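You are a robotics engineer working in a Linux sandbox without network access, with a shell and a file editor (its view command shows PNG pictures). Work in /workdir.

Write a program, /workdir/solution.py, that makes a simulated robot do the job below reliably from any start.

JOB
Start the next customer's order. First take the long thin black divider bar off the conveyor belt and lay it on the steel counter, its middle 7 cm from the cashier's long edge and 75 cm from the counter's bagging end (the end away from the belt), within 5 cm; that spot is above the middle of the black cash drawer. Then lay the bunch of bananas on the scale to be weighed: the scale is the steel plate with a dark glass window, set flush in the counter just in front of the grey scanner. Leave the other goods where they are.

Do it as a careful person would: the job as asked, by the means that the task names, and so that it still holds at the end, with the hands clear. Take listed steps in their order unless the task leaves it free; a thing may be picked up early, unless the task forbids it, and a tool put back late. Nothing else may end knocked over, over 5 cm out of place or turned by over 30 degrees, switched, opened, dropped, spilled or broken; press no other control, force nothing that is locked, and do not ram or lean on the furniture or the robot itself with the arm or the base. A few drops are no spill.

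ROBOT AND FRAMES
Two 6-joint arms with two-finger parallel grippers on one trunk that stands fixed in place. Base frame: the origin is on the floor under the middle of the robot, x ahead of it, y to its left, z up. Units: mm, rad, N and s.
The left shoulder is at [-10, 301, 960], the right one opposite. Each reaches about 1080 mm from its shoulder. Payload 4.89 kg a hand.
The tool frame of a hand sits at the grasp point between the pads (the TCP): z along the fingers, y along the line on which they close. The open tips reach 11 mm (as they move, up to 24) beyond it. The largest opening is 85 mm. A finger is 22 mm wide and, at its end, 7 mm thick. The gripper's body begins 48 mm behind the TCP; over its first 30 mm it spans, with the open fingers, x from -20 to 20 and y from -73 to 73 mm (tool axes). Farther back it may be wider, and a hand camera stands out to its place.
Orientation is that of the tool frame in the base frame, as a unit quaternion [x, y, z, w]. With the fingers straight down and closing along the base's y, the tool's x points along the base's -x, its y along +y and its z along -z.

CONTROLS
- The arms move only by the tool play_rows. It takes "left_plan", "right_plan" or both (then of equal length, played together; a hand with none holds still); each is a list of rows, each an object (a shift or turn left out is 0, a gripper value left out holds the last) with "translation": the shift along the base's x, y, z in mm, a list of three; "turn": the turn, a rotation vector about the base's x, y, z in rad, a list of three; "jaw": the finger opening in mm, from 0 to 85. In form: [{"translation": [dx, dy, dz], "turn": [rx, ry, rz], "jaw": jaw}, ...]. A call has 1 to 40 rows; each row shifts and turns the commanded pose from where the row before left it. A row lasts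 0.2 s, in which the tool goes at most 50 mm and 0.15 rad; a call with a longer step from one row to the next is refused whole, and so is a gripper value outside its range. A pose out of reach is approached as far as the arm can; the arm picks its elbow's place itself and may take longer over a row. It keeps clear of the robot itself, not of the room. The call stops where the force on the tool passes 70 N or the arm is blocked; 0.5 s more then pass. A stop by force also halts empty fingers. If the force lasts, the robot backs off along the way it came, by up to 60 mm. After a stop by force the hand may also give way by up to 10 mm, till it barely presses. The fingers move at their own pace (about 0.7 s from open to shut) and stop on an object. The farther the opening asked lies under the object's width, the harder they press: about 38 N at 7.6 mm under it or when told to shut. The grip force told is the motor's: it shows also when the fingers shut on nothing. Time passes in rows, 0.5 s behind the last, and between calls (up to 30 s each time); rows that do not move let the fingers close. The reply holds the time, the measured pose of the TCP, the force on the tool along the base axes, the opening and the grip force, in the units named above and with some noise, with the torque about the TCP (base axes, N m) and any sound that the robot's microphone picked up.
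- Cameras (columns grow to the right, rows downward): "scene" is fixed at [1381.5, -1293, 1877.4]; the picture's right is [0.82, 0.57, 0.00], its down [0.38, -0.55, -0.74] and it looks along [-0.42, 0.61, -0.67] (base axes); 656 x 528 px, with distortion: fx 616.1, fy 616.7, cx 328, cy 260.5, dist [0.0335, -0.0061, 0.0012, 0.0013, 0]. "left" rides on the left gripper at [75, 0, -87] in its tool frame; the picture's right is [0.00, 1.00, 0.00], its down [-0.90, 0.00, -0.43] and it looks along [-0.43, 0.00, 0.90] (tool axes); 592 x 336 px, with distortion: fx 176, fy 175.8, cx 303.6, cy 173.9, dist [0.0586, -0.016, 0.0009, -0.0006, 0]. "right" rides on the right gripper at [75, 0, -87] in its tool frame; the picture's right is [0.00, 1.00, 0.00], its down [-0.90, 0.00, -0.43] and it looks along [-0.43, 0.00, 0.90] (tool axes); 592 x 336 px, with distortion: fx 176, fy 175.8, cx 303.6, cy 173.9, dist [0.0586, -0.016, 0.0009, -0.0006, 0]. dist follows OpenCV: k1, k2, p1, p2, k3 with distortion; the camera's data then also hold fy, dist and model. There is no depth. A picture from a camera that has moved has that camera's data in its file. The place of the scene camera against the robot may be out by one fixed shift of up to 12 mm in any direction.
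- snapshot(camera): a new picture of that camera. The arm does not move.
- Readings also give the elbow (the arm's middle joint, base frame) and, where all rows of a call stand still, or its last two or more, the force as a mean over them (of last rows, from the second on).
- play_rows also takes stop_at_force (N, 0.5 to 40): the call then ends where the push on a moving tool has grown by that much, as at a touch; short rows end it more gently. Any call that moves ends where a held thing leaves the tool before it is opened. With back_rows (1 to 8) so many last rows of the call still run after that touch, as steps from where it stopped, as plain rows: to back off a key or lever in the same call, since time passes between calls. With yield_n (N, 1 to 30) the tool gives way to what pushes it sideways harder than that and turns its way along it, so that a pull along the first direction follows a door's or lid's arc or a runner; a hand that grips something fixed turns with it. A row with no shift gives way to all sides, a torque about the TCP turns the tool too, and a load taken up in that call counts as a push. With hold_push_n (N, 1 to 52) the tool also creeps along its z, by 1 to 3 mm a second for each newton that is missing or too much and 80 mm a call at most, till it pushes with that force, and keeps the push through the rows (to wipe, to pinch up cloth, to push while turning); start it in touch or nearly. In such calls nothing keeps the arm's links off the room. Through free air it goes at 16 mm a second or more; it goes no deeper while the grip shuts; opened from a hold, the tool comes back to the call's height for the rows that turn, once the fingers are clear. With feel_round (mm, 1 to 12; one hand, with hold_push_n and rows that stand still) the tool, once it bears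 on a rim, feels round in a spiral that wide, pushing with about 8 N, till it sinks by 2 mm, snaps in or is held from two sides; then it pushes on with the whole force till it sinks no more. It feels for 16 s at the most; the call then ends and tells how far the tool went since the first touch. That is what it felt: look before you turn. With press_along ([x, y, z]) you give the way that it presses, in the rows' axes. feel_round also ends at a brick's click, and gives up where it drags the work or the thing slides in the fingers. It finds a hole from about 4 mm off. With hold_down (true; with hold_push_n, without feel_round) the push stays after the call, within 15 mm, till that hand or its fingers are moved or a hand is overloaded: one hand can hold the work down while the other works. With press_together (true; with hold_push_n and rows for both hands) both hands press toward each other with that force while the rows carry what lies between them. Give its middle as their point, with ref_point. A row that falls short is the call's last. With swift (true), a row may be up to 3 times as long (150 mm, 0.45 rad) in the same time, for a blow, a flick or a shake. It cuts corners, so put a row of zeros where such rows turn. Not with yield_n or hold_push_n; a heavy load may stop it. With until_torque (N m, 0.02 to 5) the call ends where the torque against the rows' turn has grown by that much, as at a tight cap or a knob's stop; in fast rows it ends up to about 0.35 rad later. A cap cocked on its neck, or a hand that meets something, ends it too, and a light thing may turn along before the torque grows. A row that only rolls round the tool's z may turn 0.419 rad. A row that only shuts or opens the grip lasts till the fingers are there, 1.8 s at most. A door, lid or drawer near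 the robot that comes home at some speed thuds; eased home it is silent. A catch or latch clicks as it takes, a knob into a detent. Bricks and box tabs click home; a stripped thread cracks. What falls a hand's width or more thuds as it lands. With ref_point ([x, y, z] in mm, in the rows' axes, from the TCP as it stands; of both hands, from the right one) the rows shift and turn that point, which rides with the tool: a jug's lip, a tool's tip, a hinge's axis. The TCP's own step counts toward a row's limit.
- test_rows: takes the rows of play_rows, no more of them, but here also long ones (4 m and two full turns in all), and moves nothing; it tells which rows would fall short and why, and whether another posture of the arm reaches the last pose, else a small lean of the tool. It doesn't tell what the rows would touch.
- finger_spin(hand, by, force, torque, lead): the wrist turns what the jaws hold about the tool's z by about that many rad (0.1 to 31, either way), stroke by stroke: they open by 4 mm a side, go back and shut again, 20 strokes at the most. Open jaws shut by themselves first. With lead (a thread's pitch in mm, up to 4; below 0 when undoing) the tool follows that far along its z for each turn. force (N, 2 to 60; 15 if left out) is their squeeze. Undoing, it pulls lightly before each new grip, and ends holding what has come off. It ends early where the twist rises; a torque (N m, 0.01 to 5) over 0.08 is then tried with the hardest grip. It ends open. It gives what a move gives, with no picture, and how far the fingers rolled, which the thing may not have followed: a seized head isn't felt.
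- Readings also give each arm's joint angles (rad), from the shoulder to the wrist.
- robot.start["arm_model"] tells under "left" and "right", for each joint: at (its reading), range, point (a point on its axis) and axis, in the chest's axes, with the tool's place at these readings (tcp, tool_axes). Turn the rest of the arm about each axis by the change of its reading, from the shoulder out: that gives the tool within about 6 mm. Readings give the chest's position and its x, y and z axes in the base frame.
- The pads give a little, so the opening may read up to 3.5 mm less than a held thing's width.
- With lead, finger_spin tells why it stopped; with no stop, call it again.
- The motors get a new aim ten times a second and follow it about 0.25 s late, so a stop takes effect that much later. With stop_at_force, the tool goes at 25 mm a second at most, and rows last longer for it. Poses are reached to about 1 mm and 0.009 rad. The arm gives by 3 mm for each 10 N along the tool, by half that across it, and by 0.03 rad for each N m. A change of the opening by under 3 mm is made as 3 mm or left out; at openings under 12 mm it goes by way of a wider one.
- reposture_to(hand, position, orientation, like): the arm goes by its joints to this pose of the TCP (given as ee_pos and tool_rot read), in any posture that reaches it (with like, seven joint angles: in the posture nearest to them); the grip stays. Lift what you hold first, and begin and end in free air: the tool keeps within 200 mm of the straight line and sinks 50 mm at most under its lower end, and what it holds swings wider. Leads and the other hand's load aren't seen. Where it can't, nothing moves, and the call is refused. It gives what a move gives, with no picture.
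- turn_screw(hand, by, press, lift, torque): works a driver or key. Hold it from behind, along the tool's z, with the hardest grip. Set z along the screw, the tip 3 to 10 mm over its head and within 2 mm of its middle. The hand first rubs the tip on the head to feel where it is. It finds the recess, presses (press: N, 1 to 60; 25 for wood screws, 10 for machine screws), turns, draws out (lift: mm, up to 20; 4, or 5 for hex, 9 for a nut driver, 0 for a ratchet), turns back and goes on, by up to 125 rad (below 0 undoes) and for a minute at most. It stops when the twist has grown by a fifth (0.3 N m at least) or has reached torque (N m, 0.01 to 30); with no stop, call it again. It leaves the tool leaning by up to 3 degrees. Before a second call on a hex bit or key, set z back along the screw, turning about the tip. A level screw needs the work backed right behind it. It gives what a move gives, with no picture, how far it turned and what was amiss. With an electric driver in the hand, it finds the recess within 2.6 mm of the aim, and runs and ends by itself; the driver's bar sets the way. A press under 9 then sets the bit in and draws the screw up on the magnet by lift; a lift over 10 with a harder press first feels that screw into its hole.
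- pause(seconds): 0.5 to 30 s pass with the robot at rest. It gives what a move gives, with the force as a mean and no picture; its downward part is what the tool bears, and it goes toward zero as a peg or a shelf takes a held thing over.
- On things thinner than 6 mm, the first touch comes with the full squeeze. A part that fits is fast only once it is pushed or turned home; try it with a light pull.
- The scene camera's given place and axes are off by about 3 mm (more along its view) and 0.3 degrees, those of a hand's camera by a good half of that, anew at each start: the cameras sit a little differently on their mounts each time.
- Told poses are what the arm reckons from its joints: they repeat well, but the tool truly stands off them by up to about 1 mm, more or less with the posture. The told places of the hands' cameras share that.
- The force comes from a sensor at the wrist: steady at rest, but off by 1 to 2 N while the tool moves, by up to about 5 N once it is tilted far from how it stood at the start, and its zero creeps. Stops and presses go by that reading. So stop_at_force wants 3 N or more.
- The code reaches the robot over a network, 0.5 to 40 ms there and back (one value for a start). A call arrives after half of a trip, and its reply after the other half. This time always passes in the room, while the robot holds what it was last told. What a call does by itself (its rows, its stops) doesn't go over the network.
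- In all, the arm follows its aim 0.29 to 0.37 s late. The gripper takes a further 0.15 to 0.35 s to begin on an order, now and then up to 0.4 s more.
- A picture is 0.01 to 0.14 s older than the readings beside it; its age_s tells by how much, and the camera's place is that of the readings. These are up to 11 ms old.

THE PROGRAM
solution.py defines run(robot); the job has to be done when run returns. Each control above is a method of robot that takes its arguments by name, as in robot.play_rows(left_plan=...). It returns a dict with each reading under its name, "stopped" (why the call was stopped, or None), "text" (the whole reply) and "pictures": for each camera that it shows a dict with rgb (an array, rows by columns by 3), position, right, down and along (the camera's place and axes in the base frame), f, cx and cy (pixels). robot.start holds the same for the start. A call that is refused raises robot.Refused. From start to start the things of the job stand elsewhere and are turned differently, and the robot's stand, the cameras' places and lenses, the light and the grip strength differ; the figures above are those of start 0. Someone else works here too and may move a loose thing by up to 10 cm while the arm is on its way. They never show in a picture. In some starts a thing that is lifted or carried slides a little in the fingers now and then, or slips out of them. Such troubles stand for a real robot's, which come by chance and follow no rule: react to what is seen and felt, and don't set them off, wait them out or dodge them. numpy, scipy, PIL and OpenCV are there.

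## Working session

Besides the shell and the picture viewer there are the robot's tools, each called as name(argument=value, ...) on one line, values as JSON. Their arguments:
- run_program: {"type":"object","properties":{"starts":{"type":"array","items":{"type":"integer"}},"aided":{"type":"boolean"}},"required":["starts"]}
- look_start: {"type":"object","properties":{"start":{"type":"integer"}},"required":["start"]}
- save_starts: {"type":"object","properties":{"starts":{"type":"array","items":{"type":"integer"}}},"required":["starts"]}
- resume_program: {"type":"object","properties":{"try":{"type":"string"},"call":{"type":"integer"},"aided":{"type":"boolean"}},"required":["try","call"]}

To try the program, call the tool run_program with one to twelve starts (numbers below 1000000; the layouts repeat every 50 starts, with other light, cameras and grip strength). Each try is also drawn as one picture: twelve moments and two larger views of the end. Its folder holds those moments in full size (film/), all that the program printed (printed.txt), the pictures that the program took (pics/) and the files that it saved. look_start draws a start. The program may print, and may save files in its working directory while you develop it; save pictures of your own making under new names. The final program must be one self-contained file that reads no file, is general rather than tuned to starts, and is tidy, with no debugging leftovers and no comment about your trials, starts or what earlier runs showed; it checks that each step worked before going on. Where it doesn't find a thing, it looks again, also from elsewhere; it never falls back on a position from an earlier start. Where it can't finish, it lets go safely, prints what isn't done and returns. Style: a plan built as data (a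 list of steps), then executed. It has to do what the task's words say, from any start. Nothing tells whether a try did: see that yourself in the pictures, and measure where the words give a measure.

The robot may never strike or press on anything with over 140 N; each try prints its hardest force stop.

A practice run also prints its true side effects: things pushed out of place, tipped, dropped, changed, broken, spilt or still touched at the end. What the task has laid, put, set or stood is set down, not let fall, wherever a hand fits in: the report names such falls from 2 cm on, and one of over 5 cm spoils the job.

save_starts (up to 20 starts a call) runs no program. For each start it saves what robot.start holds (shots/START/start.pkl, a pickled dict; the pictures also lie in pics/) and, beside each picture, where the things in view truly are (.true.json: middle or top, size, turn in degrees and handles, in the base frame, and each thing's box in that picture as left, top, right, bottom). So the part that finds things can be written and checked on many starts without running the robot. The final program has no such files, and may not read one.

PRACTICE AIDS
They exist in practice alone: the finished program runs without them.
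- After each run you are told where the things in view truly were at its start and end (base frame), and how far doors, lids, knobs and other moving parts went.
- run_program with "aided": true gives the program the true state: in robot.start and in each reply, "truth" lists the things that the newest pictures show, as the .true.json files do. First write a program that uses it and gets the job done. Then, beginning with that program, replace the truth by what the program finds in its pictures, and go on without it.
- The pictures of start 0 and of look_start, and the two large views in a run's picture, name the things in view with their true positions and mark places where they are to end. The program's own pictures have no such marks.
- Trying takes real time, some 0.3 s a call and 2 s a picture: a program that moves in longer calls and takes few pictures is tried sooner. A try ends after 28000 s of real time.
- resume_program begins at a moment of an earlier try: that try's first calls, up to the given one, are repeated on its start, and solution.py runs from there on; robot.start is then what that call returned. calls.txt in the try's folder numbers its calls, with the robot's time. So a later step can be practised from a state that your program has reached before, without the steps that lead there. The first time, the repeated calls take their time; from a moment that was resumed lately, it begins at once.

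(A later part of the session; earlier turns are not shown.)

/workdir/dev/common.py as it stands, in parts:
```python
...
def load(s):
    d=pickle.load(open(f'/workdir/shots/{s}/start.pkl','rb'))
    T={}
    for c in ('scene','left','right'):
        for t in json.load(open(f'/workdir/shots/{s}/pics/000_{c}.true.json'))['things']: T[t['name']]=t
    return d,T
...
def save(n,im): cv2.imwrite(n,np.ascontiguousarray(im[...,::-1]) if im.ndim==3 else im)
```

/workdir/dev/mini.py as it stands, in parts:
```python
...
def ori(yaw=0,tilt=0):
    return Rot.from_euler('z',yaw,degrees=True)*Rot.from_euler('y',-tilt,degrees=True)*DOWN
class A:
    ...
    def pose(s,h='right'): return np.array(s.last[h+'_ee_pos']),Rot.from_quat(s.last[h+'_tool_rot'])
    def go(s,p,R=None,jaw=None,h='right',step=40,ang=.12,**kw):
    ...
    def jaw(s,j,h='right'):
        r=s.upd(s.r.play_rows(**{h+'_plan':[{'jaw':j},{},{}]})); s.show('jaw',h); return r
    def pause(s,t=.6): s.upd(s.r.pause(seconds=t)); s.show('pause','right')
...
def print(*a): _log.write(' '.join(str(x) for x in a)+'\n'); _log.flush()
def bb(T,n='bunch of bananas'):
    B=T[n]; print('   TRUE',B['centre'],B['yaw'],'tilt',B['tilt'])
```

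run_program(starts=[4,1], aided=true)

```text
start 4: the program ran to its end; ended at 138 s after 101 calls; force stops 0; side effects: none; picture: runs/006_start4/film.png
truly, at the start (base frame, mm): lane divider bar middle [1088.0, -593.0, 884.0], turned 162.0 degrees; front strip top [585.0, 0.0, 870.0], turned -90.0 degrees; bunch of bananas middle [661.0, -225.0, 903.0], turned -4.0 degrees; scale top [910.0, -417.0, 870.0], turned -90.0 degrees; grey bank card middle [765.0, -110.0, 870.0], turned -96.0 degrees; cash drawer middle [577.0, 6.0, 752.0], slid to 0.0 (shut 0.0, open 310.0); tomato soup can middle [870.0, 90.0, 920.0], turned -65.0 degrees; baked beans can middle [850.0, 180.0, 925.0], turned -90.0 degrees; tomato soup can middle [900.0, -10.0, 920.0], turned -110.0 degrees; sweet corn can middle [890.0, -110.0, 925.0], turned -85.0 degrees; belt switch middle [471.0, -418.0, 764.0], turned to -12.0 degrees (shut -12.0, open 12.0); lane light switch middle [471.0, -504.0, 766.0], turned to 12.0 degrees (shut -12.0, open 12.0); till power switch middle [471.0, -332.0, 766.0], turned to 12.0 degrees (shut -12.0, open 12.0); blue gift card middle [805.0, -245.0, 870.0], turned -70.0 degrees; crumpled receipt middle [621.0, -700.0, 885.0], turned -90.0 degrees; ink pad middle [385.0, -790.0, 878.0], turned 0.0 degrees
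truly, at the end (base frame, mm): lane divider bar middle [1088.0, -593.0, 884.0], turned 162.0 degrees; front strip top [585.0, 0.0, 870.0], turned -90.0 degrees; bunch of bananas middle [541.0, -140.0, 903.0], turned -3.0 degrees; scale top [910.0, -417.0, 870.0], turned -90.0 degrees; grey bank card middle [765.0, -110.0, 870.0], turned -96.0 degrees; blue gift card middle [805.0, -245.0, 870.0], turned -70.0 degrees; sweet corn can middle [890.0, -110.0, 925.0], turned -85.0 degrees; tomato soup can middle [900.0, -10.0, 920.0], turned -110.0 degrees; tomato soup can middle [870.0, 90.0, 920.0], turned -65.0 degrees; coupon slip middle [945.0, -245.0, 870.0], its own corners [[911.0, -198.0, 870.0], [895.0, -274.0, 870.0], [978.0, -292.0, 870.0], [995.0, -216.0, 870.0]], 100% lying open; baked beans can middle [850.0, 180.0, 925.0], turned -90.0 degrees; apple middle [1020.0, -115.0, 903.0], turned -90.0 degrees; scale platter middle [916.0, -418.0, 864.0], slid to 0.0 (shut 0.0, open 8.0); raisin box middle [1020.0, -10.0, 935.0], turned -96.0 degrees
truly, parts that move: cash drawer slides from 0 (shut) to 310 (open) mm: 0 at the start, 0 to 0 on the way, 0 at the end; belt switch turns from -12 (shut) to 12 (open) degrees: -12 at the start, -12 to -12 on the way, -12 at the end; lane light switch turns from -12 (shut) to 12 (open) degrees: 12 at the start, 12 to 12 on the way, 12 at the end; till power switch turns from -12 (shut) to 12 (open) degrees: 12 at the start, 12 to 12 on the way, 12 at the end; scale platter slides from 0 (shut) to 8 (open) mm: 0 at the start, 0 to 0 on the way, 0 at the end

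start 1: the program ran to its end; ended at 135 s after 101 calls; force stops 0; side effects: none; picture: runs/006_start1/film.png
truly, at the start (base frame, mm): lane divider bar middle [1088.0, -593.0, 884.0], turned 162.0 degrees; front strip top [585.0, 0.0, 870.0], turned -90.0 degrees; bunch of bananas middle [672.0, -227.0, 903.0], turned -1.0 degrees; scale top [910.0, -417.0, 870.0], turned -90.0 degrees; crumpled receipt middle [621.0, -700.0, 885.0], turned -90.0 degrees; lane light switch middle [471.0, -504.0, 766.0], turned to 12.0 degrees (shut -12.0, open 12.0); belt switch middle [471.0, -418.0, 764.0], turned to -12.0 degrees (shut -12.0, open 12.0); cash drawer middle [577.0, 6.0, 752.0], slid to 0.0 (shut 0.0, open 310.0); ink pad middle [385.0, -790.0, 878.0], turned 0.0 degrees; grey bank card middle [765.0, -110.0, 870.0], turned -96.0 degrees; till power switch middle [471.0, -332.0, 766.0], turned to 12.0 degrees (shut -12.0, open 12.0); scale platter middle [916.0, -418.0, 864.0], slid to 0.0 (shut 0.0, open 8.0); blue gift card middle [805.0, -245.0, 870.0], turned -70.0 degrees
truly, at the end (base frame, mm): lane divider bar middle [1088.0, -593.0, 884.0], turned 162.0 degrees; front strip top [585.0, 0.0, 870.0], turned -90.0 degrees; bunch of bananas middle [641.0, -238.0, 903.0], turned 4.0 degrees; blue gift card middle [805.0, -245.0, 870.0], turned -70.0 degrees; grey bank card middle [765.0, -110.0, 870.0], turned -96.0 degrees; sweet corn can middle [890.0, -110.0, 925.0], turned -85.0 degrees; coupon slip middle [945.0, -245.0, 870.0], its own corners [[911.0, -198.0, 870.0], [895.0, -274.0, 870.0], [978.0, -292.0, 870.0], [995.0, -216.0, 870.0]], 100% lying open; tomato soup can middle [900.0, -10.0, 920.0], turned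 -110.0 degrees; scale platter middle [916.0, -418.0, 864.0], slid to 0.0 (shut 0.0, open 8.0); apple middle [1020.0, -115.0, 903.0], turned -90.0 degrees; till power switch middle [471.0, -332.0, 766.0], turned to 12.0 degrees (shut -12.0, open 12.0); tomato soup can middle [870.0, 90.0, 920.0], turned -65.0 degrees; cash drawer middle [577.0, 6.0, 752.0], slid to 0.0 (shut 0.0, open 310.0); belt switch middle [471.0, -418.0, 764.0], turned to -12.0 degrees (shut -12.0, open 12.0); raisin box middle [1020.0, -10.0, 935.0], turned -96.0 degrees; lane light switch middle [471.0, -504.0, 766.0], turned to 12.0 degrees (shut -12.0, open 12.0)
truly, parts that move: lane light switch turns from -12 (shut) to 12 (open) degrees: 12 at the start, 12 to 12 on the way, 12 at the end; belt switch turns from -12 (shut) to 12 (open) degrees: -12 at the start, -12 to -12 on the way, -12 at the end; cash drawer slides from 0 (shut) to 310 (open) mm: 0 at the start, 0 to 0 on the way, 0 at the end; till power switch turns from -12 (shut) to 12 (open) degrees: 12 at the start, 12 to 12 on the way, 12 at the end; scale platter slides from 0 (shut) to 8 (open) mm: 0 at the start, 0 to 0 on the way, 0 at the end
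```

```bash
cd /workdir; for s in 4 1; do grep -v '^go' runs/006_start$s/log.txt | sed -e "s/ q \[.*//" -e 's/^\(jaw\|pause\) [0-9.]* \[[^]]*\]/\1/'; done
```

```text
===== 28 21 82
   TRUE [631.0, -147.0, 903.0] 1.0 tilt 1
pause F [-0.3, 0.3, -0.2] M [-0.03, -0.04, 0.01] w 85.3 0.1
jaw F [0.4, 0.2, 0.2] M [0.0, 0.06, 0.01] w 82.4 0.0
jaw F [1.1, -1.6, 0.3] M [-0.04, 0.05, 0.05] w 79.6 1.1
jaw F [0.6, -1.0, 0.3] M [0.02, 0.03, 0.01] w 74.9 1.5
jaw F [1.8, -0.1, 0.7] M [0.03, 0.02, 0.01] w 72.7 2.7
jaw F [2.0, 0.0, 0.8] M [-0.03, 0.01, 0.0] w 69.8 3.9
jaw F [0.9, 0.5, 0.5] M [-0.09, -0.03, 0.01] w 60.1 7.9
jaw F [0.7, 1.6, -0.4] M [-0.05, 0.0, -0.04] w 64.1 0.3
jaw F [0.5, 0.2, 0.5] M [-0.02, -0.03, 0.01] w 61.2 4.2
jaw F [1.6, 0.3, 2.2] M [-0.11, 0.03, 0.01] w 52.6 12.1
jaw F [0.3, 0.4, 0.4] M [-0.03, -0.01, 0.0] w 55.4 1.3
jaw F [1.4, 0.4, 0.4] M [-0.03, 0.01, 0.01] w 51.1 4.5
jaw F [1.9, 0.0, 0.2] M [-0.08, 0.02, 0.01] w 50.0 6.6
jaw F [0.6, 0.9, -0.3] M [-0.08, -0.03, -0.02] w 47.2 1.4
jaw F [2.0, -0.2, 1.7] M [-0.07, 0.01, 0.02] w 42.5 3.8
jaw F [0.8, -0.3, 1.1] M [0.02, -0.02, 0.02] w 40.3 1.9
jaw F [0.9, 0.1, 0.0] M [-0.08, -0.36, 0.02] w 38.9 10.0
jaw F [0.2, -0.5, -0.2] M [-0.11, -0.35, 0.02] w 37.4 16.4
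   TRUE [596.0, -145.0, 903.0] 0.0 tilt 3
pause F [-0.1, 0.0, -5.9] M [-0.01, -0.38, -0.03] w 37.1 16.0
   TRUE [594.0, -147.0, 932.0] 0.0 tilt 2
pause F [-0.2, -0.3, -5.4] M [0.06, -0.39, -0.02] w 37.1 15.8
   TRUE [594.0, -146.0, 932.0] 0.0 tilt 2
pause F [0.3, -0.3, -3.1] M [-0.1, -0.34, 0.01] w 37.1 16.4
jaw F [-0.1, 0.2, -0.4] M [-0.04, -0.02, -0.01] w 85.3 0.0
===== 38 21 76
   TRUE [592.0, -146.0, 903.0] 0.0 tilt 4
pause F [0.0, 0.1, 0.4] M [-0.01, -0.01, -0.01] w 85.3 0.1
jaw F [-0.1, 0.2, 0.2] M [-0.02, -0.02, -0.01] w 76.0 0.0
jaw F [-0.3, 0.3, 0.3] M [-0.03, -0.06, -0.01] w 73.1 0.1
jaw F [0.1, -0.2, 0.6] M [0.03, 0.0, 0.0] w 69.8 0.0
jaw F [0.8, -0.9, 0.6] M [-0.06, -0.01, 0.01] w 67.7 0.9
jaw F [2.3, 0.4, 0.9] M [-0.06, 0.03, 0.03] w 62.3 3.1
jaw F [0.7, 0.3, 0.1] M [-0.03, -0.02, 0.0] w 61.2 2.0
jaw F [0.4, 0.0, 0.3] M [0.01, 0.04, -0.01] w 58.7 0.1
jaw F [0.3, 0.4, 0.4] M [0.0, 0.02, -0.01] w 55.4 0.2
jaw F [0.0, 0.2, 0.1] M [-0.02, -0.01, -0.01] w 51.8 0.3
jaw F [-0.1, 0.3, 0.3] M [-0.03, -0.04, -0.01] w 49.0 0.1
jaw F [1.1, 0.3, 0.1] M [-0.05, -0.02, 0.0] w 46.4 1.4
jaw F [2.3, -0.4, 0.7] M [0.04, 0.03, 0.0] w 42.1 5.2
jaw F [1.4, 0.3, 0.4] M [-0.01, 0.01, -0.01] w 41.0 5.7
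jaw F [0.4, 0.3, 0.4] M [-0.03, 0.0, -0.01] w 38.9 8.1
jaw F [0.1, 0.0, -0.1] M [-0.06, -0.34, 0.03] w 37.4 16.7
   TRUE [565.0, -144.0, 903.0] -1.0 tilt 3
pause F [0.0, 0.0, -5.9] M [0.01, -0.38, 0.0] w 37.4 16.8
   TRUE [565.0, -144.0, 932.0] -1.0 tilt 3
pause F [-0.2, -0.5, -5.2] M [0.07, -0.39, -0.01] w 37.4 16.6
   TRUE [566.0, -144.0, 932.0] -1.0 tilt 2
pause F [0.2, -0.1, -2.7] M [-0.09, -0.48, 0.0] w 37.4 17.0
jaw F [-0.2, 0.3, 0.2] M [-0.04, -0.03, 0.01] w 85.0 0.1
===== 48 24 64
   TRUE [567.0, -143.0, 903.0] -1.0 tilt 1
pause F [0.2, 0.4, 0.1] M [-0.05, 0.02, 0.01] w 85.0 0.1
jaw F [0.1, 0.3, 0.0] M [-0.04, 0.01, 0.01] w 64.1 0.1
jaw F [0.0, 0.1, 0.3] M [0.0, -0.01, 0.01] w 61.2 0.1
jaw F [0.7, -0.6, 0.3] M [-0.01, 0.03, 0.04] w 58.0 0.6
jaw F [1.6, 0.7, 1.8] M [-0.06, 0.01, -0.03] w 54.4 3.3
jaw F [-0.3, 0.2, 0.0] M [-0.02, -0.05, -0.01] w 52.6 0.1
jaw F [0.0, 0.3, 0.0] M [-0.03, -0.01, -0.01] w 49.7 0.0
jaw F [1.2, 2.3, 1.7] M [0.03, -0.05, -0.08] w 47.5 2.1
jaw F [-0.4, 0.5, 0.5] M [-0.08, -0.07, -0.02] w 42.8 0.0
jaw F [-0.2, 0.2, 0.6] M [-0.03, -0.06, -0.01] w 40.0 0.5
jaw F [-0.5, 0.3, -0.1] M [-0.04, -0.06, -0.01] w 38.5 0.1
jaw F [-0.1, -0.7, -0.3] M [0.0, -0.07, 0.0] w 34.6 0.4
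jaw F [-0.4, 0.4, -0.1] M [-0.12, -0.25, -0.03] w 32.0 7.3
jaw F [0.3, 0.0, 0.6] M [-0.02, -0.31, -0.04] w 29.5 9.6
jaw F [0.3, 0.0, -0.2] M [-0.07, -0.3, -0.01] w 28.4 13.9
jaw F [-0.7, 0.0, 0.0] M [-0.01, -0.27, -0.03] w 25.9 17.0
   TRUE [544.0, -142.0, 905.0] -1.0 tilt 8
pause F [-0.1, 0.0, -5.2] M [0.01, -0.41, 0.0] w 26.3 17.9
   TRUE [543.0, -142.0, 933.0] -1.0 tilt 8
pause F [-0.2, 0.1, -5.5] M [-0.02, -0.44, -0.02] w 26.3 18.5
   TRUE [543.0, -142.0, 932.0] -1.0 tilt 9
pause F [1.5, 0.9, 3.3] M [-0.17, -0.1, 0.01] w 25.6 16.0
jaw F [-0.1, -0.3, 0.2] M [0.06, -0.02, -0.01] w 85.3 0.1
===== 56 28 58
   TRUE [672.0, -227.0, 903.0] -1.0 tilt 0
pause F [0.3, 0.7, 0.3] M [-0.11, 0.05, 0.02] w 85.3 0.0
jaw F [0.3, 0.6, 0.5] M [-0.09, 0.05, 0.02] w 58.3 0.1
jaw F [0.4, 0.4, 0.1] M [-0.07, 0.06, 0.02] w 55.1 0.1
jaw F [0.3, 0.5, 0.1] M [-0.09, 0.03, 0.01] w 52.1 0.0
jaw F [0.9, 0.0, 0.5] M [-0.1, 0.08, 0.04] w 49.1 0.0
jaw F [2.0, 1.3, 2.3] M [-0.13, -0.02, 0.01] w 46.4 5.1
jaw F [2.0, 0.5, 2.3] M [-0.05, 0.03, -0.02] w 45.1 11.6
jaw F [-0.1, 0.9, 0.6] M [-0.15, -0.02, 0.0] w 44.0 20.1
   TRUE [671.0, -227.0, 903.0] 0.0 tilt 0
pause F [0.3, -0.1, -5.4] M [-0.01, -0.29, 0.01] w 41.3 9.0
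   TRUE [668.0, -227.0, 912.0] 0.0 tilt 9
pause F [-0.1, -0.1, -5.8] M [-0.01, -0.36, 0.01] w 41.3 9.6
   TRUE [667.0, -226.0, 925.0] 0.0 tilt 9
pause F [2.8, 1.4, 2.6] M [-0.13, 0.01, -0.02] w 40.8 8.0
jaw F [-0.5, 0.3, 0.1] M [-0.05, -0.07, 0.01] w 85.3 0.1
===== 62 34 52
   TRUE [666.0, -226.0, 903.0] 0.0 tilt 4
pause F [-1.3, 0.6, 0.6] M [-0.09, -0.19, 0.01] w 85.3 0.1
jaw F [-1.3, 0.9, -0.1] M [-0.14, -0.2, 0.01] w 52.4 0.1
jaw F [-0.9, 0.7, 0.5] M [-0.1, -0.13, 0.0] w 49.1 0.1
jaw F [-1.0, 0.9, 0.5] M [-0.14, -0.14, 0.01] w 46.4 0.0
jaw F [-0.9, 0.7, 0.6] M [-0.1, -0.13, 0.01] w 43.2 0.1
jaw F [0.0, 0.8, 0.7] M [-0.14, -0.11, 0.01] w 40.8 6.4
jaw F [1.5, 0.8, 1.0] M [-0.1, -0.03, -0.02] w 39.2 14.3
   TRUE [665.0, -226.0, 903.0] 1.0 tilt 4
pause F [0.0, 0.4, -5.5] M [-0.07, -0.36, 0.0] w 38.9 12.5
   TRUE [665.0, -224.0, 931.0] 1.0 tilt 5
pause F [0.7, -1.9, 3.0] M [0.0, -0.1, 0.09] w 36.7 0.9
   TRUE [666.0, -257.0, 904.0] 22.0 tilt 8
pause F [1.4, -0.9, 2.0] M [-0.08, -0.02, 0.13] w 37.3 2.5
jaw F [0.1, 0.1, 0.4] M [-0.02, 0.01, 0.0] w 84.8 0.0
===== 68 40 46
   TRUE [646.0, -242.0, 903.0] 9.0 tilt 1
pause F [0.1, -0.5, 0.7] M [0.06, 0.02, 0.02] w 84.8 0.1
jaw F [0.2, -0.3, 0.6] M [0.03, 0.02, 0.02] w 45.9 0.0
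jaw F [0.2, -0.3, 0.8] M [0.03, 0.02, 0.02] w 42.9 0.0
jaw F [0.2, -0.3, 0.5] M [0.04, 0.03, 0.01] w 40.0 0.1
jaw F [0.8, -0.4, 1.0] M [0.0, -0.01, 0.03] w 36.7 0.6
jaw F [0.4, -0.6, 0.7] M [-0.04, -0.05, 0.05] w 34.3 1.3
jaw F [-0.8, -0.6, 0.6] M [0.07, -0.08, 0.0] w 32.4 0.0
jaw F [0.1, 0.1, 0.6] M [-0.06, -0.21, -0.01] w 29.2 9.7
jaw F [1.0, -0.8, -0.1] M [0.1, -0.13, 0.03] w 28.1 18.7
   TRUE [643.0, -240.0, 903.0] 7.0 tilt 3
pause F [0.0, 0.0, -5.8] M [0.04, -0.41, 0.01] w 28.4 20.1
   TRUE [643.0, -241.0, 935.0] 8.0 tilt 3
pause F [-0.3, -0.1, -5.3] M [0.06, -0.44, 0.01] w 28.1 20.3
   TRUE [644.0, -242.0, 932.0] 9.0 tilt 3
pause F [-0.7, 1.1, -3.4] M [-0.1, -0.33, 0.0] w 28.4 19.4
jaw F [-0.1, 0.0, 0.8] M [-0.01, -0.01, 0.02] w 84.8 0.0
===== 72 42 46
   TRUE [642.0, -240.0, 903.0] 6.0 tilt 0
pause F [-0.7, 0.6, 0.0] M [-0.09, -0.1, 0.02] w 84.8 0.1
jaw F [-0.5, 0.3, 0.1] M [-0.03, -0.08, 0.03] w 45.6 0.1
jaw F [-0.5, 0.4, -0.1] M [-0.03, -0.08, 0.02] w 42.9 0.3
jaw F [-0.6, 0.4, 0.2] M [-0.06, -0.07, 0.02] w 39.7 0.1
jaw F [-0.8, 0.7, 0.2] M [-0.09, -0.08, 0.02] w 36.7 0.0
jaw F [-0.3, 0.1, -0.1] M [-0.06, -0.05, 0.02] w 34.0 0.1
jaw F [0.3, -0.7, -0.2] M [-0.1, -0.1, 0.05] w 30.8 3.9
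jaw F [0.3, 0.1, 0.3] M [-0.22, -0.15, 0.04] w 30.0 11.7
jaw F [-0.1, 0.2, 0.0] M [-0.07, -0.24, -0.01] w 28.1 20.6
   TRUE [643.0, -238.0, 904.0] 4.0 tilt 3
pause F [-0.3, -0.1, -5.8] M [0.04, -0.44, 0.0] w 28.9 18.9
   TRUE [643.0, -237.0, 919.0] 4.0 tilt 3
pause F [-0.1, -0.5, -5.4] M [0.09, -0.43, 0.02] w 28.4 18.7
   TRUE [644.0, -236.0, 918.0] 4.0 tilt 3
pause F [2.5, 1.8, 3.3] M [-0.17, -0.08, 0.01] w 28.4 17.4
jaw F [-0.2, 0.4, 0.0] M [-0.06, -0.02, 0.02] w 85.3 0.1
```

```bash
cd /workdir; cat dev/mini.py > solution.py; cat >> solution.py <<'E'
def uv(a): return np.array([np.cos(np.radians(a)),np.sin(np.radians(a)),0])
def run(robot):
    a=A(robot); T=a.T; data=[]
    def snap(tag,c='right'):
        r=a.snap(c); data.append((tag,r['pictures'][c],dict(T),a.last[('left' if c=='left' else 'right')+'_width']))
    sc=np.array(T['scale']['top']); o=sc+[-455,417,0]
    a.go([330,400,1200],ori(0,10),h='left'); snap('L1','left')
    a.go([o[0]-40,880,1200],ori(0,10),h='left'); snap('L2','left')
    a.go([o[0]+280,-420,1150],ori(0,15)); snap('R1'); snap('S1','scene')
    a.go(sc+[-60,0,200],ori(0,10)); snap('R2')
    def bar():
        B=T['lane divider bar']; c=np.array(B['centre']); c[2]=870; return c,(B['yaw']+135)%180-135
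    for k in range(3):
        c,y=bar(); u=uv(y)
        a.go(c-u*170+[0,0,150],ori(y,15),jaw=85); snap('B1')
        if np.linalg.norm(bar()[0]-c)>3: print('MOVED at B1',c,y,bar()); continue
        a.go(c-u*95+[0,0,80],ori(y,25),jaw=52); snap('B2')
        if np.linalg.norm(bar()[0]-c)>3: print('MOVED at B2',c,y,bar()); continue
        break
    a.go(c-u*70+[0,0,28],ori(y,25),stop_at_force=6); snap('B3')
    a.jaw(0)
    def carry(c,y,h=53,**k): return a.go(c-uv(y)*70+[0,0,h],ori(y,25),step=20,ang=.08,**k)
    carry(c,y); a.pause(); snap('B4')
    carry(c-u*(c[0]-o[0]-400)/u[0],y); carry(o+[90,-430,0],y); snap('S2','scene'); bb(T,'lane divider bar')
    carry(o+[70,-430,0],(y-90)/2); carry(o+[50,-430,0],-90); carry(o+[50,0,0],-90); carry(o+[70,0,0],-90); snap('B5'); bb(T,'lane divider bar')
    carry(o+[70,0,0],-90,22,stop_at_force=4); a.jaw(52)
    a.go(a.pose()[0]+[0,30,80]); a.go(o+[110,0,200],ori(),jaw=85); snap('B6'); snap('S3','scene')
    def ban():
        B=T['bunch of bananas']; c=np.array(B['centre']); c[2]=870; return c,B['yaw']
    uu,z=[(62,28),(66,28),(70,28),(62,35),(66,35),(70,35)][int(robot.start['left_ee_pos'][2]*10)%6]
    for k in range(3):
        c,y=ban(); u=uv(y); ty=y if abs(y)<125 else y-180*np.sign(y)
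        a.go(c+uv(ty)*40+[0,0,170],ori(ty),jaw=85); snap('N1')
        if np.linalg.norm(ban()[0]-c)>3: print('MOVED at N1',c,y,ban()); continue
        a.go(c+u*uu+[0,0,105],ori(ty),jaw=64); snap('N2')
        if np.linalg.norm(ban()[0]-c)>3: print('MOVED at N2',c,y,ban()); continue
        break
    print('GRIP',uu,z)
    a.go(c+u*uu+[0,0,z],ori(ty),stop_at_force=5); snap('N3'); j=46
    while j>10:
        r=a.jaw(j); j-=3
        if r['right_grip_force']>14: break
    def carry(c,d,h=z+28,**k): return a.go(c+uv(y+d)*uu+[0,0,h],ori(ty+d),**{'step':20,'ang':.08,**k})
    carry(c,0,step=5); a.pause(); snap('N4'); bb(T)
    d=(150*np.sign(y) if abs(y)<125 else 0)-ty
    m=o+[250,-417,0]; carry(m,0)
    for f in (.25,.5,.75,1): carry(m,d*f)
    carry(sc,d); a.pause(); snap('N5'); bb(T)
    carry(sc,d,z-8,stop_at_force=6); a.pause(); a.jaw(64)
    a.go(a.pose()[0]+[0,0,120]); a.go(sc+[-60,0,200],ori(0,10),jaw=85); snap('N6'); snap('S4','scene'); bb(T)
    pickle.dump(data,open('data.pkl','wb'))
E
```

```text
(no output)
```

run_program(starts=[0,2,5,12,15,23], aided=true)

```text
start 0: the program ran to its end; ended at 92 s after 62 calls; force stops 0; side effects: none; picture: runs/007_start0/film.png
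truly, at the start (base frame, mm): lane divider bar middle [1088.0, -643.0, 884.0], turned 162.0 degrees; front strip top [585.0, -50.0, 870.0], turned -90.0 degrees; bunch of bananas middle [648.0, -257.0, 903.0], turned -77.0 degrees; scale top [910.0, -467.0, 870.0], turned -90.0 degrees; belt switch middle [471.0, -468.0, 764.0], turned to -12.0 degrees (shut -12.0, open 12.0); till power switch middle [471.0, -382.0, 766.0], turned to 12.0 degrees (shut -12.0, open 12.0); lane light switch middle [471.0, -554.0, 766.0], turned to 12.0 degrees (shut -12.0, open 12.0); crumpled receipt middle [621.0, -750.0, 885.0], turned -90.0 degrees; cash drawer middle [577.0, -44.0, 752.0], slid to 0.0 (shut 0.0, open 310.0)
truly, at the end (base frame, mm): lane divider bar middle [525.0, -50.0, 884.0], turned 90.0 degrees; front strip top [585.0, -50.0, 870.0], turned -90.0 degrees; bunch of bananas middle [915.0, -466.0, 903.0], turned -150.0 degrees; scale top [910.0, -467.0, 870.0], turned -90.0 degrees; scale platter middle [916.0, -467.0, 864.0], slid to 0.3 (shut 0.0, open 8.0); blue gift card middle [805.0, -295.0, 870.0], turned -70.0 degrees; coupon slip middle [945.0, -295.0, 870.0], its own corners [[912.0, -248.0, 870.0], [895.0, -324.0, 870.0], [978.0, -342.0, 870.0], [995.0, -266.0, 870.0]], 100% lying open; sweet corn can middle [890.0, -160.0, 925.0], turned -85.0 degrees; grey bank card middle [765.0, -160.0, 870.0], turned -96.0 degrees; screen lead middle [1223.0, -426.0, 1019.0]; apple middle [1020.0, -165.0, 903.0], turned -90.0 degrees; number zero key middle [1167.0, -698.0, 1136.0], slid to -0.0 (shut 0.0, open 3.0); cracker box middle [1046.0, -783.0, 915.0], turned -108.0 degrees; crumpled receipt middle [621.0, -750.0, 885.0], turned -90.0 degrees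; number seven key middle [1187.0, -689.0, 1191.0], slid to -0.0 (shut 0.0, open 3.0); number eight key middle [1188.0, -710.0, 1190.0], slid to -0.0 (shut 0.0, open 3.0)
truly, parts that move: belt switch turns from -12 (shut) to 12 (open) degrees: -12 at the start, -12 to -12 on the way, -12 at the end; till power switch turns from -12 (shut) to 12 (open) degrees: 12 at the start, 12 to 12 on the way, 12 at the end; lane light switch turns from -12 (shut) to 12 (open) degrees: 12 at the start, 12 to 12 on the way, 12 at the end; cash drawer slides from 0 (shut) to 310 (open) mm: 0 at the start, 0 to 0 on the way, 0 at the end; scale platter slides from 0 (shut) to 8 (open) mm: 0 at the start, 0 to 0.3 on the way, 0.3 at the end; number zero key slides from 0 (shut) to 3 (open) mm: -0 at the start, -0 to -0 on the way, -0 at the end; number four key slides from 0 (shut) to 3 (open) mm: -0 at the start, -0 to -0 on the way, -0 at the end; number two key slides from 0 (shut) to 3 (open) mm: -0 at the start, -0 to -0 on the way, -0 at the end

start 2: the program ran to its end; ended at 94 s after 64 calls; force stops 0; side effects: none; picture: runs/007_start2/film.png
truly, at the start (base frame, mm): lane divider bar middle [988.0, -593.0, 884.0], turned 162.0 degrees; front strip top [485.0, 0.0, 870.0], turned -90.0 degrees; bunch of bananas middle [542.0, -204.0, 903.0], turned -107.0 degrees; scale top [810.0, -417.0, 870.0], turned -90.0 degrees; grey bank card middle [665.0, -110.0, 870.0], turned -96.0 degrees; tomato soup can middle [770.0, 90.0, 920.0], turned -65.0 degrees; baked beans can middle [750.0, 180.0, 925.0], turned -90.0 degrees; crumpled receipt middle [521.0, -700.0, 885.0], turned -90.0 degrees; tomato soup can middle [800.0, -10.0, 920.0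], turned -110.0 degrees; sweet corn can middle [790.0, -110.0, 925.0], turned -85.0 degrees; blue gift card middle [705.0, -245.0, 870.0], turned -70.0 degrees; twenty dollar bill middle [665.0, 350.0, 870.0], its own corners [[627.0, 426.0, 870.0], [638.0, 270.0, 870.0], [703.0, 274.0, 870.0], [692.0, 430.0, 870.0]], 100% lying open; scale platter middle [816.0, -417.0, 864.0], slid to 0.0 (shut 0.0, open 8.0)
truly, at the end (base frame, mm): lane divider bar middle [427.0, 1.0, 884.0], turned 91.0 degrees; front strip top [485.0, 0.0, 870.0], turned -90.0 degrees; bunch of bananas middle [818.0, -416.0, 903.0], turned -152.0 degrees; scale top [810.0, -417.0, 870.0], turned -90.0 degrees; scale platter middle [816.0, -417.0, 864.0], slid to 0.3 (shut 0.0, open 8.0); blue gift card middle [705.0, -245.0, 870.0], turned -70.0 degrees; coupon slip middle [845.0, -245.0, 870.0], its own corners [[812.0, -198.0, 870.0], [795.0, -274.0, 870.0], [878.0, -292.0, 870.0], [895.0, -216.0, 870.0]], 100% lying open; sweet corn can middle [790.0, -110.0, 925.0], turned -85.0 degrees; screen lead middle [1123.0, -376.0, 1019.0]; grey bank card middle [665.0, -110.0, 870.0], turned -96.0 degrees; apple middle [920.0, -115.0, 903.0], turned -90.0 degrees; number zero key middle [1067.0, -648.0, 1136.0], slid to -0.0 (shut 0.0, open 3.0); number one key middle [1074.0, -638.0, 1154.0], slid to -0.0 (shut 0.0, open 3.0); cracker box middle [946.0, -733.0, 915.0], turned -108.0 degrees; number four key middle [1081.0, -639.0, 1173.0], slid to -0.0 (shut 0.0, open 3.0); crumpled receipt middle [521.0, -700.0, 885.0], turned -90.0 degrees
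truly, parts that move: scale platter slides from 0 (shut) to 8 (open) mm: 0 at the start, 0 to 0.3 on the way, 0.3 at the end; lane light switch turns from -12 (shut) to 12 (open) degrees: 12 at the start, 12 to 12 on the way, 12 at the end; belt switch turns from -12 (shut) to 12 (open) degrees: -12 at the start, -12 to -12 on the way, -12 at the end; till power switch turns from -12 (shut) to 12 (open) degrees: 12 at the start, 12 to 12 on the way, 12 at the end; number zero key slides from 0 (shut) to 3 (open) mm: -0 at the start, -0 to -0 on the way, -0 at the end; number one key slides from 0 (shut) to 3 (open) mm: -0 at the start, -0 to -0 on the way, -0 at the end; number four key slides from 0 (shut) to 3 (open) mm: -0 at the start, -0 to -0 on the way, -0 at the end; double zero key slides from 0 (shut) to 3 (open) mm: -0 at the start, -0 to -0 on the way, -0 at the end

start 5: the program ran to its end; ended at 96 s after 65 calls; force stops 0; side effects: none; picture: runs/007_start5/film.png
truly, at the start (base frame, mm): lane divider bar middle [1088.0, -643.0, 884.0], turned 162.0 degrees; front strip top [585.0, -50.0, 870.0], turned -90.0 degrees; bunch of bananas middle [658.0, -238.0, 903.0], turned 97.0 degrees; scale top [910.0, -467.0, 870.0], turned -90.0 degrees; lane light switch middle [471.0, -554.0, 766.0], turned to 12.0 degrees (shut -12.0, open 12.0); belt switch middle [471.0, -468.0, 764.0], turned to -12.0 degrees (shut -12.0, open 12.0); crumpled receipt middle [621.0, -750.0, 885.0], turned -90.0 degrees; till power switch middle [471.0, -382.0, 766.0], turned to 12.0 degrees (shut -12.0, open 12.0); cash drawer middle [577.0, -44.0, 752.0], slid to 0.0 (shut 0.0, open 310.0); ink pad middle [385.0, -840.0, 878.0], turned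 0.0 degrees; grey bank card middle [765.0, -160.0, 870.0], turned -96.0 degrees
truly, at the end (base frame, mm): lane divider bar middle [525.0, -52.0, 884.0], turned 90.0 degrees; front strip top [585.0, -50.0, 870.0], turned -90.0 degrees; bunch of bananas middle [916.0, -473.0, 903.0], turned 147.0 degrees; scale top [910.0, -467.0, 870.0], turned -90.0 degrees; scale platter middle [916.0, -468.0, 864.0], slid to 0.3 (shut 0.0, open 8.0); blue gift card middle [805.0, -295.0, 870.0], turned -70.0 degrees; coupon slip middle [945.0, -295.0, 870.0], its own corners [[911.0, -248.0, 870.0], [895.0, -324.0, 870.0], [978.0, -342.0, 870.0], [995.0, -266.0, 870.0]], 100% lying open; sweet corn can middle [890.0, -160.0, 925.0], turned -85.0 degrees; grey bank card middle [765.0, -160.0, 870.0], turned -96.0 degrees; screen lead middle [1223.0, -426.0, 1019.0]; apple middle [1020.0, -165.0, 903.0], turned -90.0 degrees; number zero key middle [1167.0, -699.0, 1136.0], slid to -0.0 (shut 0.0, open 3.0); number one key middle [1174.0, -689.0, 1154.0], slid to -0.0 (shut 0.0, open 3.0); cracker box middle [1046.0, -783.0, 915.0], turned -108.0 degrees; crumpled receipt middle [621.0, -750.0, 885.0], turned -90.0 degrees; number four key middle [1180.0, -689.0, 1173.0], slid to -0.0 (shut 0.0, open 3.0)
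truly, parts that move: lane light switch turns from -12 (shut) to 12 (open) degrees: 12 at the start, 12 to 12 on the way, 12 at the end; belt switch turns from -12 (shut) to 12 (open) degrees: -12 at the start, -12 to -12 on the way, -12 at the end; till power switch turns from -12 (shut) to 12 (open) degrees: 12 at the start, 12 to 12 on the way, 12 at the end; cash drawer slides from 0 (shut) to 310 (open) mm: 0 at the start, 0 to 0 on the way, 0 at the end; scale platter slides from 0 (shut) to 8 (open) mm: 0 at the start, 0 to 0.3 on the way, 0.3 at the end; number zero key slides from 0 (shut) to 3 (open) mm: -0 at the start, -0 to -0 on the way, -0 at the end; number one key slides from 0 (shut) to 3 (open) mm: -0 at the start, -0 to -0 on the way, -0 at the end; number four key slides from 0 (shut) to 3 (open) mm: -0 at the start, -0 to -0 on the way, -0 at the end

start 12: the program ran to its end; ended at 97 s after 66 calls; force stops 0; side effects: none; picture: runs/007_start12/film.png
truly, at the start (base frame, mm): lane divider bar middle [1038.0, -643.0, 884.0], turned 162.0 degrees; front strip top [535.0, -50.0, 870.0], turned -90.0 degrees; bunch of bananas middle [606.0, -234.0, 903.0], turned 83.0 degrees; scale top [860.0, -467.0, 870.0], turned -90.0 degrees; crumpled receipt middle [571.0, -750.0, 885.0], turned -90.0 degrees; grey bank card middle [715.0, -160.0, 870.0], turned -96.0 degrees; cash drawer middle [527.0, -44.0, 752.0], slid to 0.0 (shut 0.0, open 310.0); tomato soup can middle [820.0, 40.0, 920.0], turned -65.0 degrees; ink pad middle [335.0, -840.0, 878.0], turned 0.0 degrees; sweet corn can middle [840.0, -160.0, 925.0], turned -85.0 degrees; baked beans can middle [800.0, 130.0, 925.0], turned -90.0 degrees; tomato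 soup can middle [850.0, -60.0, 920.0], turned -110.0 degrees
truly, at the end (base frame, mm): lane divider bar middle [475.0, -51.0, 884.0], turned 90.0 degrees; front strip top [535.0, -50.0, 870.0], turned -90.0 degrees; bunch of bananas middle [862.0, -472.0, 903.0], turned 146.0 degrees; scale top [860.0, -467.0, 870.0], turned -90.0 degrees; scale platter middle [866.0, -468.0, 864.0], slid to 0.3 (shut 0.0, open 8.0); blue gift card middle [755.0, -295.0, 870.0], turned -70.0 degrees; coupon slip middle [895.0, -295.0, 870.0], its own corners [[861.0, -248.0, 870.0], [845.0, -324.0, 870.0], [928.0, -342.0, 870.0], [945.0, -266.0, 870.0]], 100% lying open; sweet corn can middle [840.0, -160.0, 925.0], turned -85.0 degrees; grey bank card middle [715.0, -160.0, 870.0], turned -96.0 degrees; screen lead middle [1173.0, -426.0, 1019.0]; apple middle [970.0, -165.0, 903.0], turned -90.0 degrees; number zero key middle [1117.0, -699.0, 1136.0], slid to -0.0 (shut 0.0, open 3.0); number one key middle [1124.0, -689.0, 1154.0], slid to -0.0 (shut 0.0, open 3.0); cracker box middle [996.0, -783.0, 915.0], turned -108.0 degrees; crumpled receipt middle [571.0, -750.0, 885.0], turned -90.0 degrees; number four key middle [1130.0, -689.0, 1173.0], slid to -0.0 (shut 0.0, open 3.0)
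truly, parts that move: cash drawer slides from 0 (shut) to 310 (open) mm: 0 at the start, 0 to 0 on the way, 0 at the end; lane light switch turns from -12 (shut) to 12 (open) degrees: 12 at the start, 12 to 12 on the way, 12 at the end; belt switch turns from -12 (shut) to 12 (open) degrees: -12 at the start, -12 to -12 on the way, -12 at the end; till power switch turns from -12 (shut) to 12 (open) degrees: 12 at the start, 12 to 12 on the way, 12 at the end; scale platter slides from 0 (shut) to 8 (open) mm: 0 at the start, 0 to 0.3 on the way, 0.3 at the end; number zero key slides from 0 (shut) to 3 (open) mm: -0 at the start, -0 to -0 on the way, -0 at the end; number one key slides from 0 (shut) to 3 (open) mm: -0 at the start, -0 to -0 on the way, -0 at the end; number four key slides from 0 (shut) to 3 (open) mm: -0 at the start, -0 to -0 on the way, -0 at the end

start 15: the program ran to its end; ended at 92 s after 65 calls; force stops 0; side effects: none; picture: runs/007_start15/film.png
truly, at the start (base frame, mm): lane divider bar middle [988.0, -593.0, 884.0], turned 162.0 degrees; front strip top [485.0, 0.0, 870.0], turned -90.0 degrees; bunch of bananas middle [552.0, -228.0, 903.0], turned 176.0 degrees; scale top [810.0, -417.0, 870.0], turned -90.0 degrees; crumpled receipt middle [521.0, -700.0, 885.0], turned -90.0 degrees; grey bank card middle [665.0, -110.0, 870.0], turned -96.0 degrees; tomato soup can middle [770.0, 90.0, 920.0], turned -65.0 degrees; baked beans can middle [750.0, 180.0, 925.0], turned -90.0 degrees; cash drawer middle [477.0, 6.0, 752.0], slid to 0.0 (shut 0.0, open 310.0); tomato soup can middle [800.0, -10.0, 920.0], turned -110.0 degrees; sweet corn can middle [790.0, -110.0, 925.0], turned -85.0 degrees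; ink pad middle [285.0, -790.0, 878.0], turned 0.0 degrees; blue gift card middle [705.0, -245.0, 870.0], turned -70.0 degrees
truly, at the end (base frame, mm): lane divider bar middle [425.0, 0.0, 884.0], turned 90.0 degrees; front strip top [485.0, 0.0, 870.0], turned -90.0 degrees; bunch of bananas middle [817.0, -420.0, 903.0], turned 176.0 degrees; scale top [810.0, -417.0, 870.0], turned -90.0 degrees; scale platter middle [816.0, -418.0, 864.0], slid to 0.3 (shut 0.0, open 8.0); blue gift card middle [705.0, -245.0, 870.0], turned -70.0 degrees; coupon slip middle [845.0, -245.0, 870.0], its own corners [[811.0, -198.0, 870.0], [795.0, -274.0, 870.0], [878.0, -292.0, 870.0], [895.0, -216.0, 870.0]], 100% lying open; sweet corn can middle [790.0, -110.0, 925.0], turned -85.0 degrees; grey bank card middle [665.0, -110.0, 870.0], turned -96.0 degrees; screen lead middle [1123.0, -376.0, 1019.0]; apple middle [920.0, -115.0, 903.0], turned -90.0 degrees; number zero key middle [1067.0, -649.0, 1136.0], slid to -0.0 (shut 0.0, open 3.0); number one key middle [1074.0, -638.0, 1154.0], slid to -0.0 (shut 0.0, open 3.0); cracker box middle [946.0, -733.0, 915.0], turned -108.0 degrees; crumpled receipt middle [521.0, -700.0, 885.0], turned -90.0 degrees; number four key middle [1080.0, -639.0, 1173.0], slid to -0.0 (shut 0.0, open 3.0)
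truly, parts that move: cash drawer slides from 0 (shut) to 310 (open) mm: 0 at the start, 0 to 0 on the way, 0 at the end; lane light switch turns from -12 (shut) to 12 (open) degrees: 12 at the start, 12 to 12 on the way, 12 at the end; belt switch turns from -12 (shut) to 12 (open) degrees: -12 at the start, -12 to -12 on the way, -12 at the end; till power switch turns from -12 (shut) to 12 (open) degrees: 12 at the start, 12 to 12 on the way, 12 at the end; scale platter slides from 0 (shut) to 8 (open) mm: 0 at the start, 0 to 0.3 on the way, 0.3 at the end; number zero key slides from 0 (shut) to 3 (open) mm: -0 at the start, -0 to -0 on the way, -0 at the end; number one key slides from 0 (shut) to 3 (open) mm: -0 at the start, -0 to -0 on the way, -0 at the end; number four key slides from 0 (shut) to 3 (open) mm: -0 at the start, -0 to -0 on the way, -0 at the end

start 23: the program ran to its end; ended at 101 s after 65 calls; force stops 0; side effects: none; picture: runs/007_start23/film.png
truly, at the start (base frame, mm): lane divider bar middle [1038.0, -593.0, 884.0], turned 162.0 degrees; front strip top [535.0, 0.0, 870.0], turned -90.0 degrees; bunch of bananas middle [617.0, -227.0, 903.0], turned -6.0 degrees; scale top [860.0, -417.0, 870.0], turned -90.0 degrees; crumpled receipt middle [571.0, -700.0, 885.0], turned -90.0 degrees; grey bank card middle [715.0, -110.0, 870.0], turned -96.0 degrees; cash drawer middle [527.0, 6.0, 752.0], slid to 0.0 (shut 0.0, open 310.0); ink pad middle [335.0, -790.0, 878.0], turned 0.0 degrees; tomato soup can middle [820.0, 90.0, 920.0], turned -65.0 degrees; sweet corn can middle [840.0, -110.0, 925.0], turned -85.0 degrees; tomato soup can middle [850.0, -10.0, 920.0], turned -110.0 degrees; blue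 gift card middle [755.0, -245.0, 870.0], turned -70.0 degrees; baked beans can middle [800.0, 180.0, 925.0], turned -90.0 degrees
truly, at the end (base frame, mm): lane divider bar middle [892.0, -539.0, 884.0], turned 161.0 degrees; front strip top [535.0, 0.0, 870.0], turned -90.0 degrees; bunch of bananas middle [867.0, -417.0, 903.0], turned -153.0 degrees; scale top [860.0, -417.0, 870.0], turned -90.0 degrees; scale platter middle [866.0, -418.0, 864.0], slid to 0.3 (shut 0.0, open 8.0); blue gift card middle [755.0, -245.0, 870.0], turned -70.0 degrees; coupon slip middle [895.0, -245.0, 870.0], its own corners [[861.0, -198.0, 870.0], [845.0, -274.0, 870.0], [928.0, -292.0, 870.0], [945.0, -216.0, 870.0]], 100% lying open; sweet corn can middle [840.0, -110.0, 925.0], turned -85.0 degrees; grey bank card middle [715.0, -110.0, 870.0], turned -96.0 degrees; screen lead middle [1173.0, -376.0, 1019.0]; apple middle [970.0, -115.0, 903.0], turned -90.0 degrees; number zero key middle [1117.0, -649.0, 1136.0], slid to -0.0 (shut 0.0, open 3.0); number one key middle [1124.0, -639.0, 1154.0], slid to -0.0 (shut 0.0, open 3.0); cracker box middle [996.0, -733.0, 915.0], turned -108.0 degrees; crumpled receipt middle [571.0, -700.0, 885.0], turned -90.0 degrees; number four key middle [1130.0, -639.0, 1173.0], slid to -0.0 (shut 0.0, open 3.0)
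truly, parts that move: cash drawer slides from 0 (shut) to 310 (open) mm: 0 at the start, 0 to 0 on the way, 0 at the end; lane light switch turns from -12 (shut) to 12 (open) degrees: 12 at the start, 12 to 12 on the way, 12 at the end; belt switch turns from -12 (shut) to 12 (open) degrees: -12 at the start, -12 to -12 on the way, -12 at the end; till power switch turns from -12 (shut) to 12 (open) degrees: 12 at the start, 12 to 12 on the way, 12 at the end; scale platter slides from 0 (shut) to 8 (open) mm: 0 at the start, 0 to 0.3 on the way, 0.3 at the end; number zero key slides from 0 (shut) to 3 (open) mm: -0 at the start, -0 to -0 on the way, -0 at the end; number one key slides from 0 (shut) to 3 (open) mm: -0 at the start, -0 to -0 on the way, -0 at the end; number four key slides from 0 (shut) to 3 (open) mm: -0 at the start, -0 to -0 on the way, -0 at the end
```

```bash
cd /workdir; for s in 0 2 5 12 15 23; do echo == $s; grep -E 'MOVED|GRIP|TRUE|^pause|stopped' runs/007_start$s/log.txt | sed -e "s/ q \[[^]]*\]//" -e 's/ M \[[^]]*\]//' -e 's/the force on the tool changed.*/touch/' | cut -c1-220; done; cd dev; cat > show.py <<'E'
from common import *
import sys,glob
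def runs(pat='*'):
    for f in sorted(glob.glob(f'/workdir/runs/{pat}/data.pkl')): yield f.split('/')[-2],pickle.load(open(f,'rb'))
def grid(ims,cols,k=1):
    ims=[cv2.resize(i,None,fx=k,fy=k,interpolation=cv2.INTER_AREA) for i in ims]
    h=max(i.shape[0] for i in ims); w=max(i.shape[1] for i in ims)
    M=np.zeros((h*-(-len(ims)//cols),w*cols,3),np.uint8)
    for i,im in enumerate(ims): M[i//cols*h:i//cols*h+im.shape[0],i%cols*w:i%cols*w+im.shape[1]]=im
    return M
if __name__=='__main__':
    tags=sys.argv[2].split(','); ims=[]
    for n,d in runs(sys.argv[1]):
        for t in tags:
            ims.append([p['rgb'] for tag,p,T,w in d if tag==t][-1])
    save('/tmp/a.jpg',grid(ims,len(tags),float(sys.argv[3])))
E
python3 show.py '007_start[015]*' L1,L2,R1,B1 .8
```

```text
== 0
pause 20.2 [1021.0, -620.7, 923.3] F [0.2, 1.2, -1.2] w 28.2 37.5 None []
   TRUE [544.0, -481.0, 907.0] 162.0 tilt 1
   TRUE [526.0, -50.0, 908.0] 90.0 tilt 0
go 40.5 [524.8, 19.4, 898.4] F [0.8, 1.8, 1.5] w 28.2 38.2 stopped in row 2 (right hand): touch
GRIP 62 35
pause 67.3 [661.9, -317.1, 932.6] F [0.2, 0.3, -6.1] w 37.1 14.2 None []
   TRUE [648.0, -254.0, 927.0] -76.0 tilt 4
pause 80.7 [856.5, -497.3, 932.6] F [-0.1, -0.1, -5.3] w 36.8 12.0 None []
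   TRUE [914.0, -466.0, 928.0] -150.0 tilt 3
go 82.8 [856.5, -498.3, 906.2] F [0.0, 0.1, -4.9] w 35.2 6.5 stopped in row 2 (right hand): touch
pause 83.9 [856.2, -498.4, 906.7] F [0.3, 0.3, -5.2] w 35.2 6.5 None []
   TRUE [915.0, -466.0, 903.0] -150.0 tilt 0
== 2
pause 19.1 [921.4, -571.4, 922.8] F [2.4, -1.0, -3.6] w 27.9 37.8 None []
   TRUE [446.0, -431.0, 908.0] 162.0 tilt 0
   TRUE [425.0, 0.0, 909.0] 90.0 tilt 1
go 39.2 [426.0, 69.6, 898.3] F [1.2, -1.0, -0.1] w 27.9 37.8 stopped in row 2 (right hand): touch
GRIP 66 28
pause 70.6 [522.6, -267.4, 926.9] F [0.5, 0.3, -6.0] w 30.9 14.6 None []
   TRUE [544.0, -201.0, 936.0] -107.0 tilt 5
pause 82.7 [752.5, -449.1, 926.5] F [0.5, -0.6, -6.2] w 29.6 9.3 None []
   TRUE [814.0, -414.0, 933.0] -150.0 tilt 6
go 84.8 [753.3, -450.4, 899.0] F [0.6, -0.1, -5.1] w 28.8 13.8 stopped in row 2 (right hand): touch
pause 85.9 [753.0, -450.2, 899.9] F [1.4, -0.5, -3.2] w 30.0 6.7 None []
   TRUE [818.0, -416.0, 903.0] -152.0 tilt 0
== 5
pause 20.4 [1021.3, -621.7, 922.8] F [0.0, 0.3, -1.2] w 27.9 38.1 None []
   TRUE [545.0, -479.0, 906.0] 163.0 tilt 2
   TRUE [525.0, -52.0, 899.0] 90.0 tilt 5
go 40.1 [524.9, 20.0, 902.9] F [0.0, 1.2, 1.0] w 27.9 38.1 stopped in row 2 (right hand): touch
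GRIP 66 28
pause 72.5 [650.3, -172.2, 925.8] F [0.2, 0.1, -5.3] w 28.3 15.1 None []
   TRUE [658.0, -243.0, 932.0] 97.0 tilt 6
pause 85.1 [853.5, -433.6, 925.4] F [-0.3, 0.3, -5.3] w 28.3 14.4 None []
   TRUE [914.0, -471.0, 927.0] 150.0 tilt 6
go 87.0 [852.8, -434.0, 903.0] F [-0.3, 0.3, -4.2] w 27.6 12.5 stopped in row 2 (right hand): touch
pause 88.1 [852.8, -434.0, 903.7] F [0.1, 0.3, -3.5] w 27.9 13.6 None []
   TRUE [916.0, -473.0, 903.0] 147.0 tilt 0
== 12
pause 20.0 [971.8, -620.7, 922.8] F [1.6, -0.6, -2.1] w 27.9 40.5 None []
   TRUE [494.0, -479.0, 905.0] 162.0 tilt 3
   TRUE [475.0, -50.0, 900.0] 90.0 tilt 5
go 39.7 [474.8, 19.8, 901.7] F [0.8, 0.4, 0.1] w 27.9 40.9 stopped in row 2 (right hand): touch
GRIP 70 28
pause 72.7 [615.2, -165.0, 926.5] F [0.1, 0.0, -5.9] w 26.4 19.9 None []
   TRUE [605.0, -236.0, 930.0] 83.0 tilt 7
pause 85.5 [800.0, -432.2, 926.1] F [-0.5, -0.1, -5.7] w 26.8 20.8 None []
   TRUE [862.0, -469.0, 930.0] 150.0 tilt 8
go 87.5 [800.0, -432.5, 902.3] F [-0.4, 0.2, -3.7] w 26.0 17.9 stopped in row 2 (right hand): touch
pause 88.7 [800.0, -432.5, 902.3] F [0.2, 0.1, -3.7] w 26.0 17.8 None []
   TRUE [862.0, -472.0, 903.0] 146.0 tilt 0
== 15
pause 20.1 [920.6, -571.0, 923.0] F [-1.0, 0.9, -2.3] w 28.1 31.8 None []
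   TRUE [444.0, -430.0, 908.0] 162.0 tilt 0
   TRUE [425.0, 0.0, 909.0] 90.0 tilt 0
go 40.6 [424.7, 70.3, 898.2] F [-0.3, -0.3, -0.8] w 28.1 32.1 stopped in row 2 (right hand): touch
GRIP 66 28
pause 72.5 [487.7, -214.3, 927.4] F [0.7, 0.5, -5.5] w 28.7 15.3 None []
   TRUE [557.0, -229.0, 926.0] 168.0 tilt 3
pause 83.9 [743.9, -416.7, 925.5] F [-0.2, -0.2, -5.8] w 28.1 13.0 None []
   TRUE [815.0, -417.0, 926.0] -179.0 tilt 5
go 85.9 [743.4, -416.4, 903.3] F [0.1, 0.0, -5.2] w 27.5 12.1 stopped in row 2 (right hand): touch
pause 87.0 [743.6, -416.5, 903.6] F [0.0, 0.2, -5.4] w 27.5 11.5 None []
   TRUE [817.0, -420.0, 903.0] 176.0 tilt 0
== 23
pause 20.2 [971.8, -571.8, 922.9] F [-0.9, -0.8, -0.5] w 28.1 30.4 None []
go 23.4 [791.5, -512.9, 924.1] F [-2.0, -0.8, 2.3] w 0.0 20.0 stopped in row 11 (right hand): the held thing left the tool; the commanded pose is now the measured one []
   TRUE [892.0, -539.0, 884.0] 161.0 tilt 0
   TRUE [892.0, -539.0, 884.0] 161.0 tilt 0
go 40.9 [475.5, 70.0, 896.3] F [-2.1, 0.6, 2.6] w 0.0 19.5 stopped in row 2 (right hand): touch
GRIP 66 28
pause 73.2 [682.7, -233.6, 925.8] F [-0.2, -0.8, -5.0] w 27.7 13.6 None []
   TRUE [612.0, -225.0, 930.0] -6.0 tilt 8
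pause 89.3 [803.1, -449.4, 925.3] F [0.0, -1.2, -5.2] w 29.2 16.8 None []
   TRUE [865.0, -415.0, 918.0] -151.0 tilt 3
go 91.0 [803.1, -449.9, 910.9] F [-0.4, -0.8, -5.4] w 28.9 16.7 stopped in row 2 (right hand): touch
pause 92.1 [803.0, -450.1, 911.3] F [0.1, -0.8, -5.1] w 28.9 16.4 None []
   TRUE [867.0, -417.0, 903.0] -153.0 tilt 0
```

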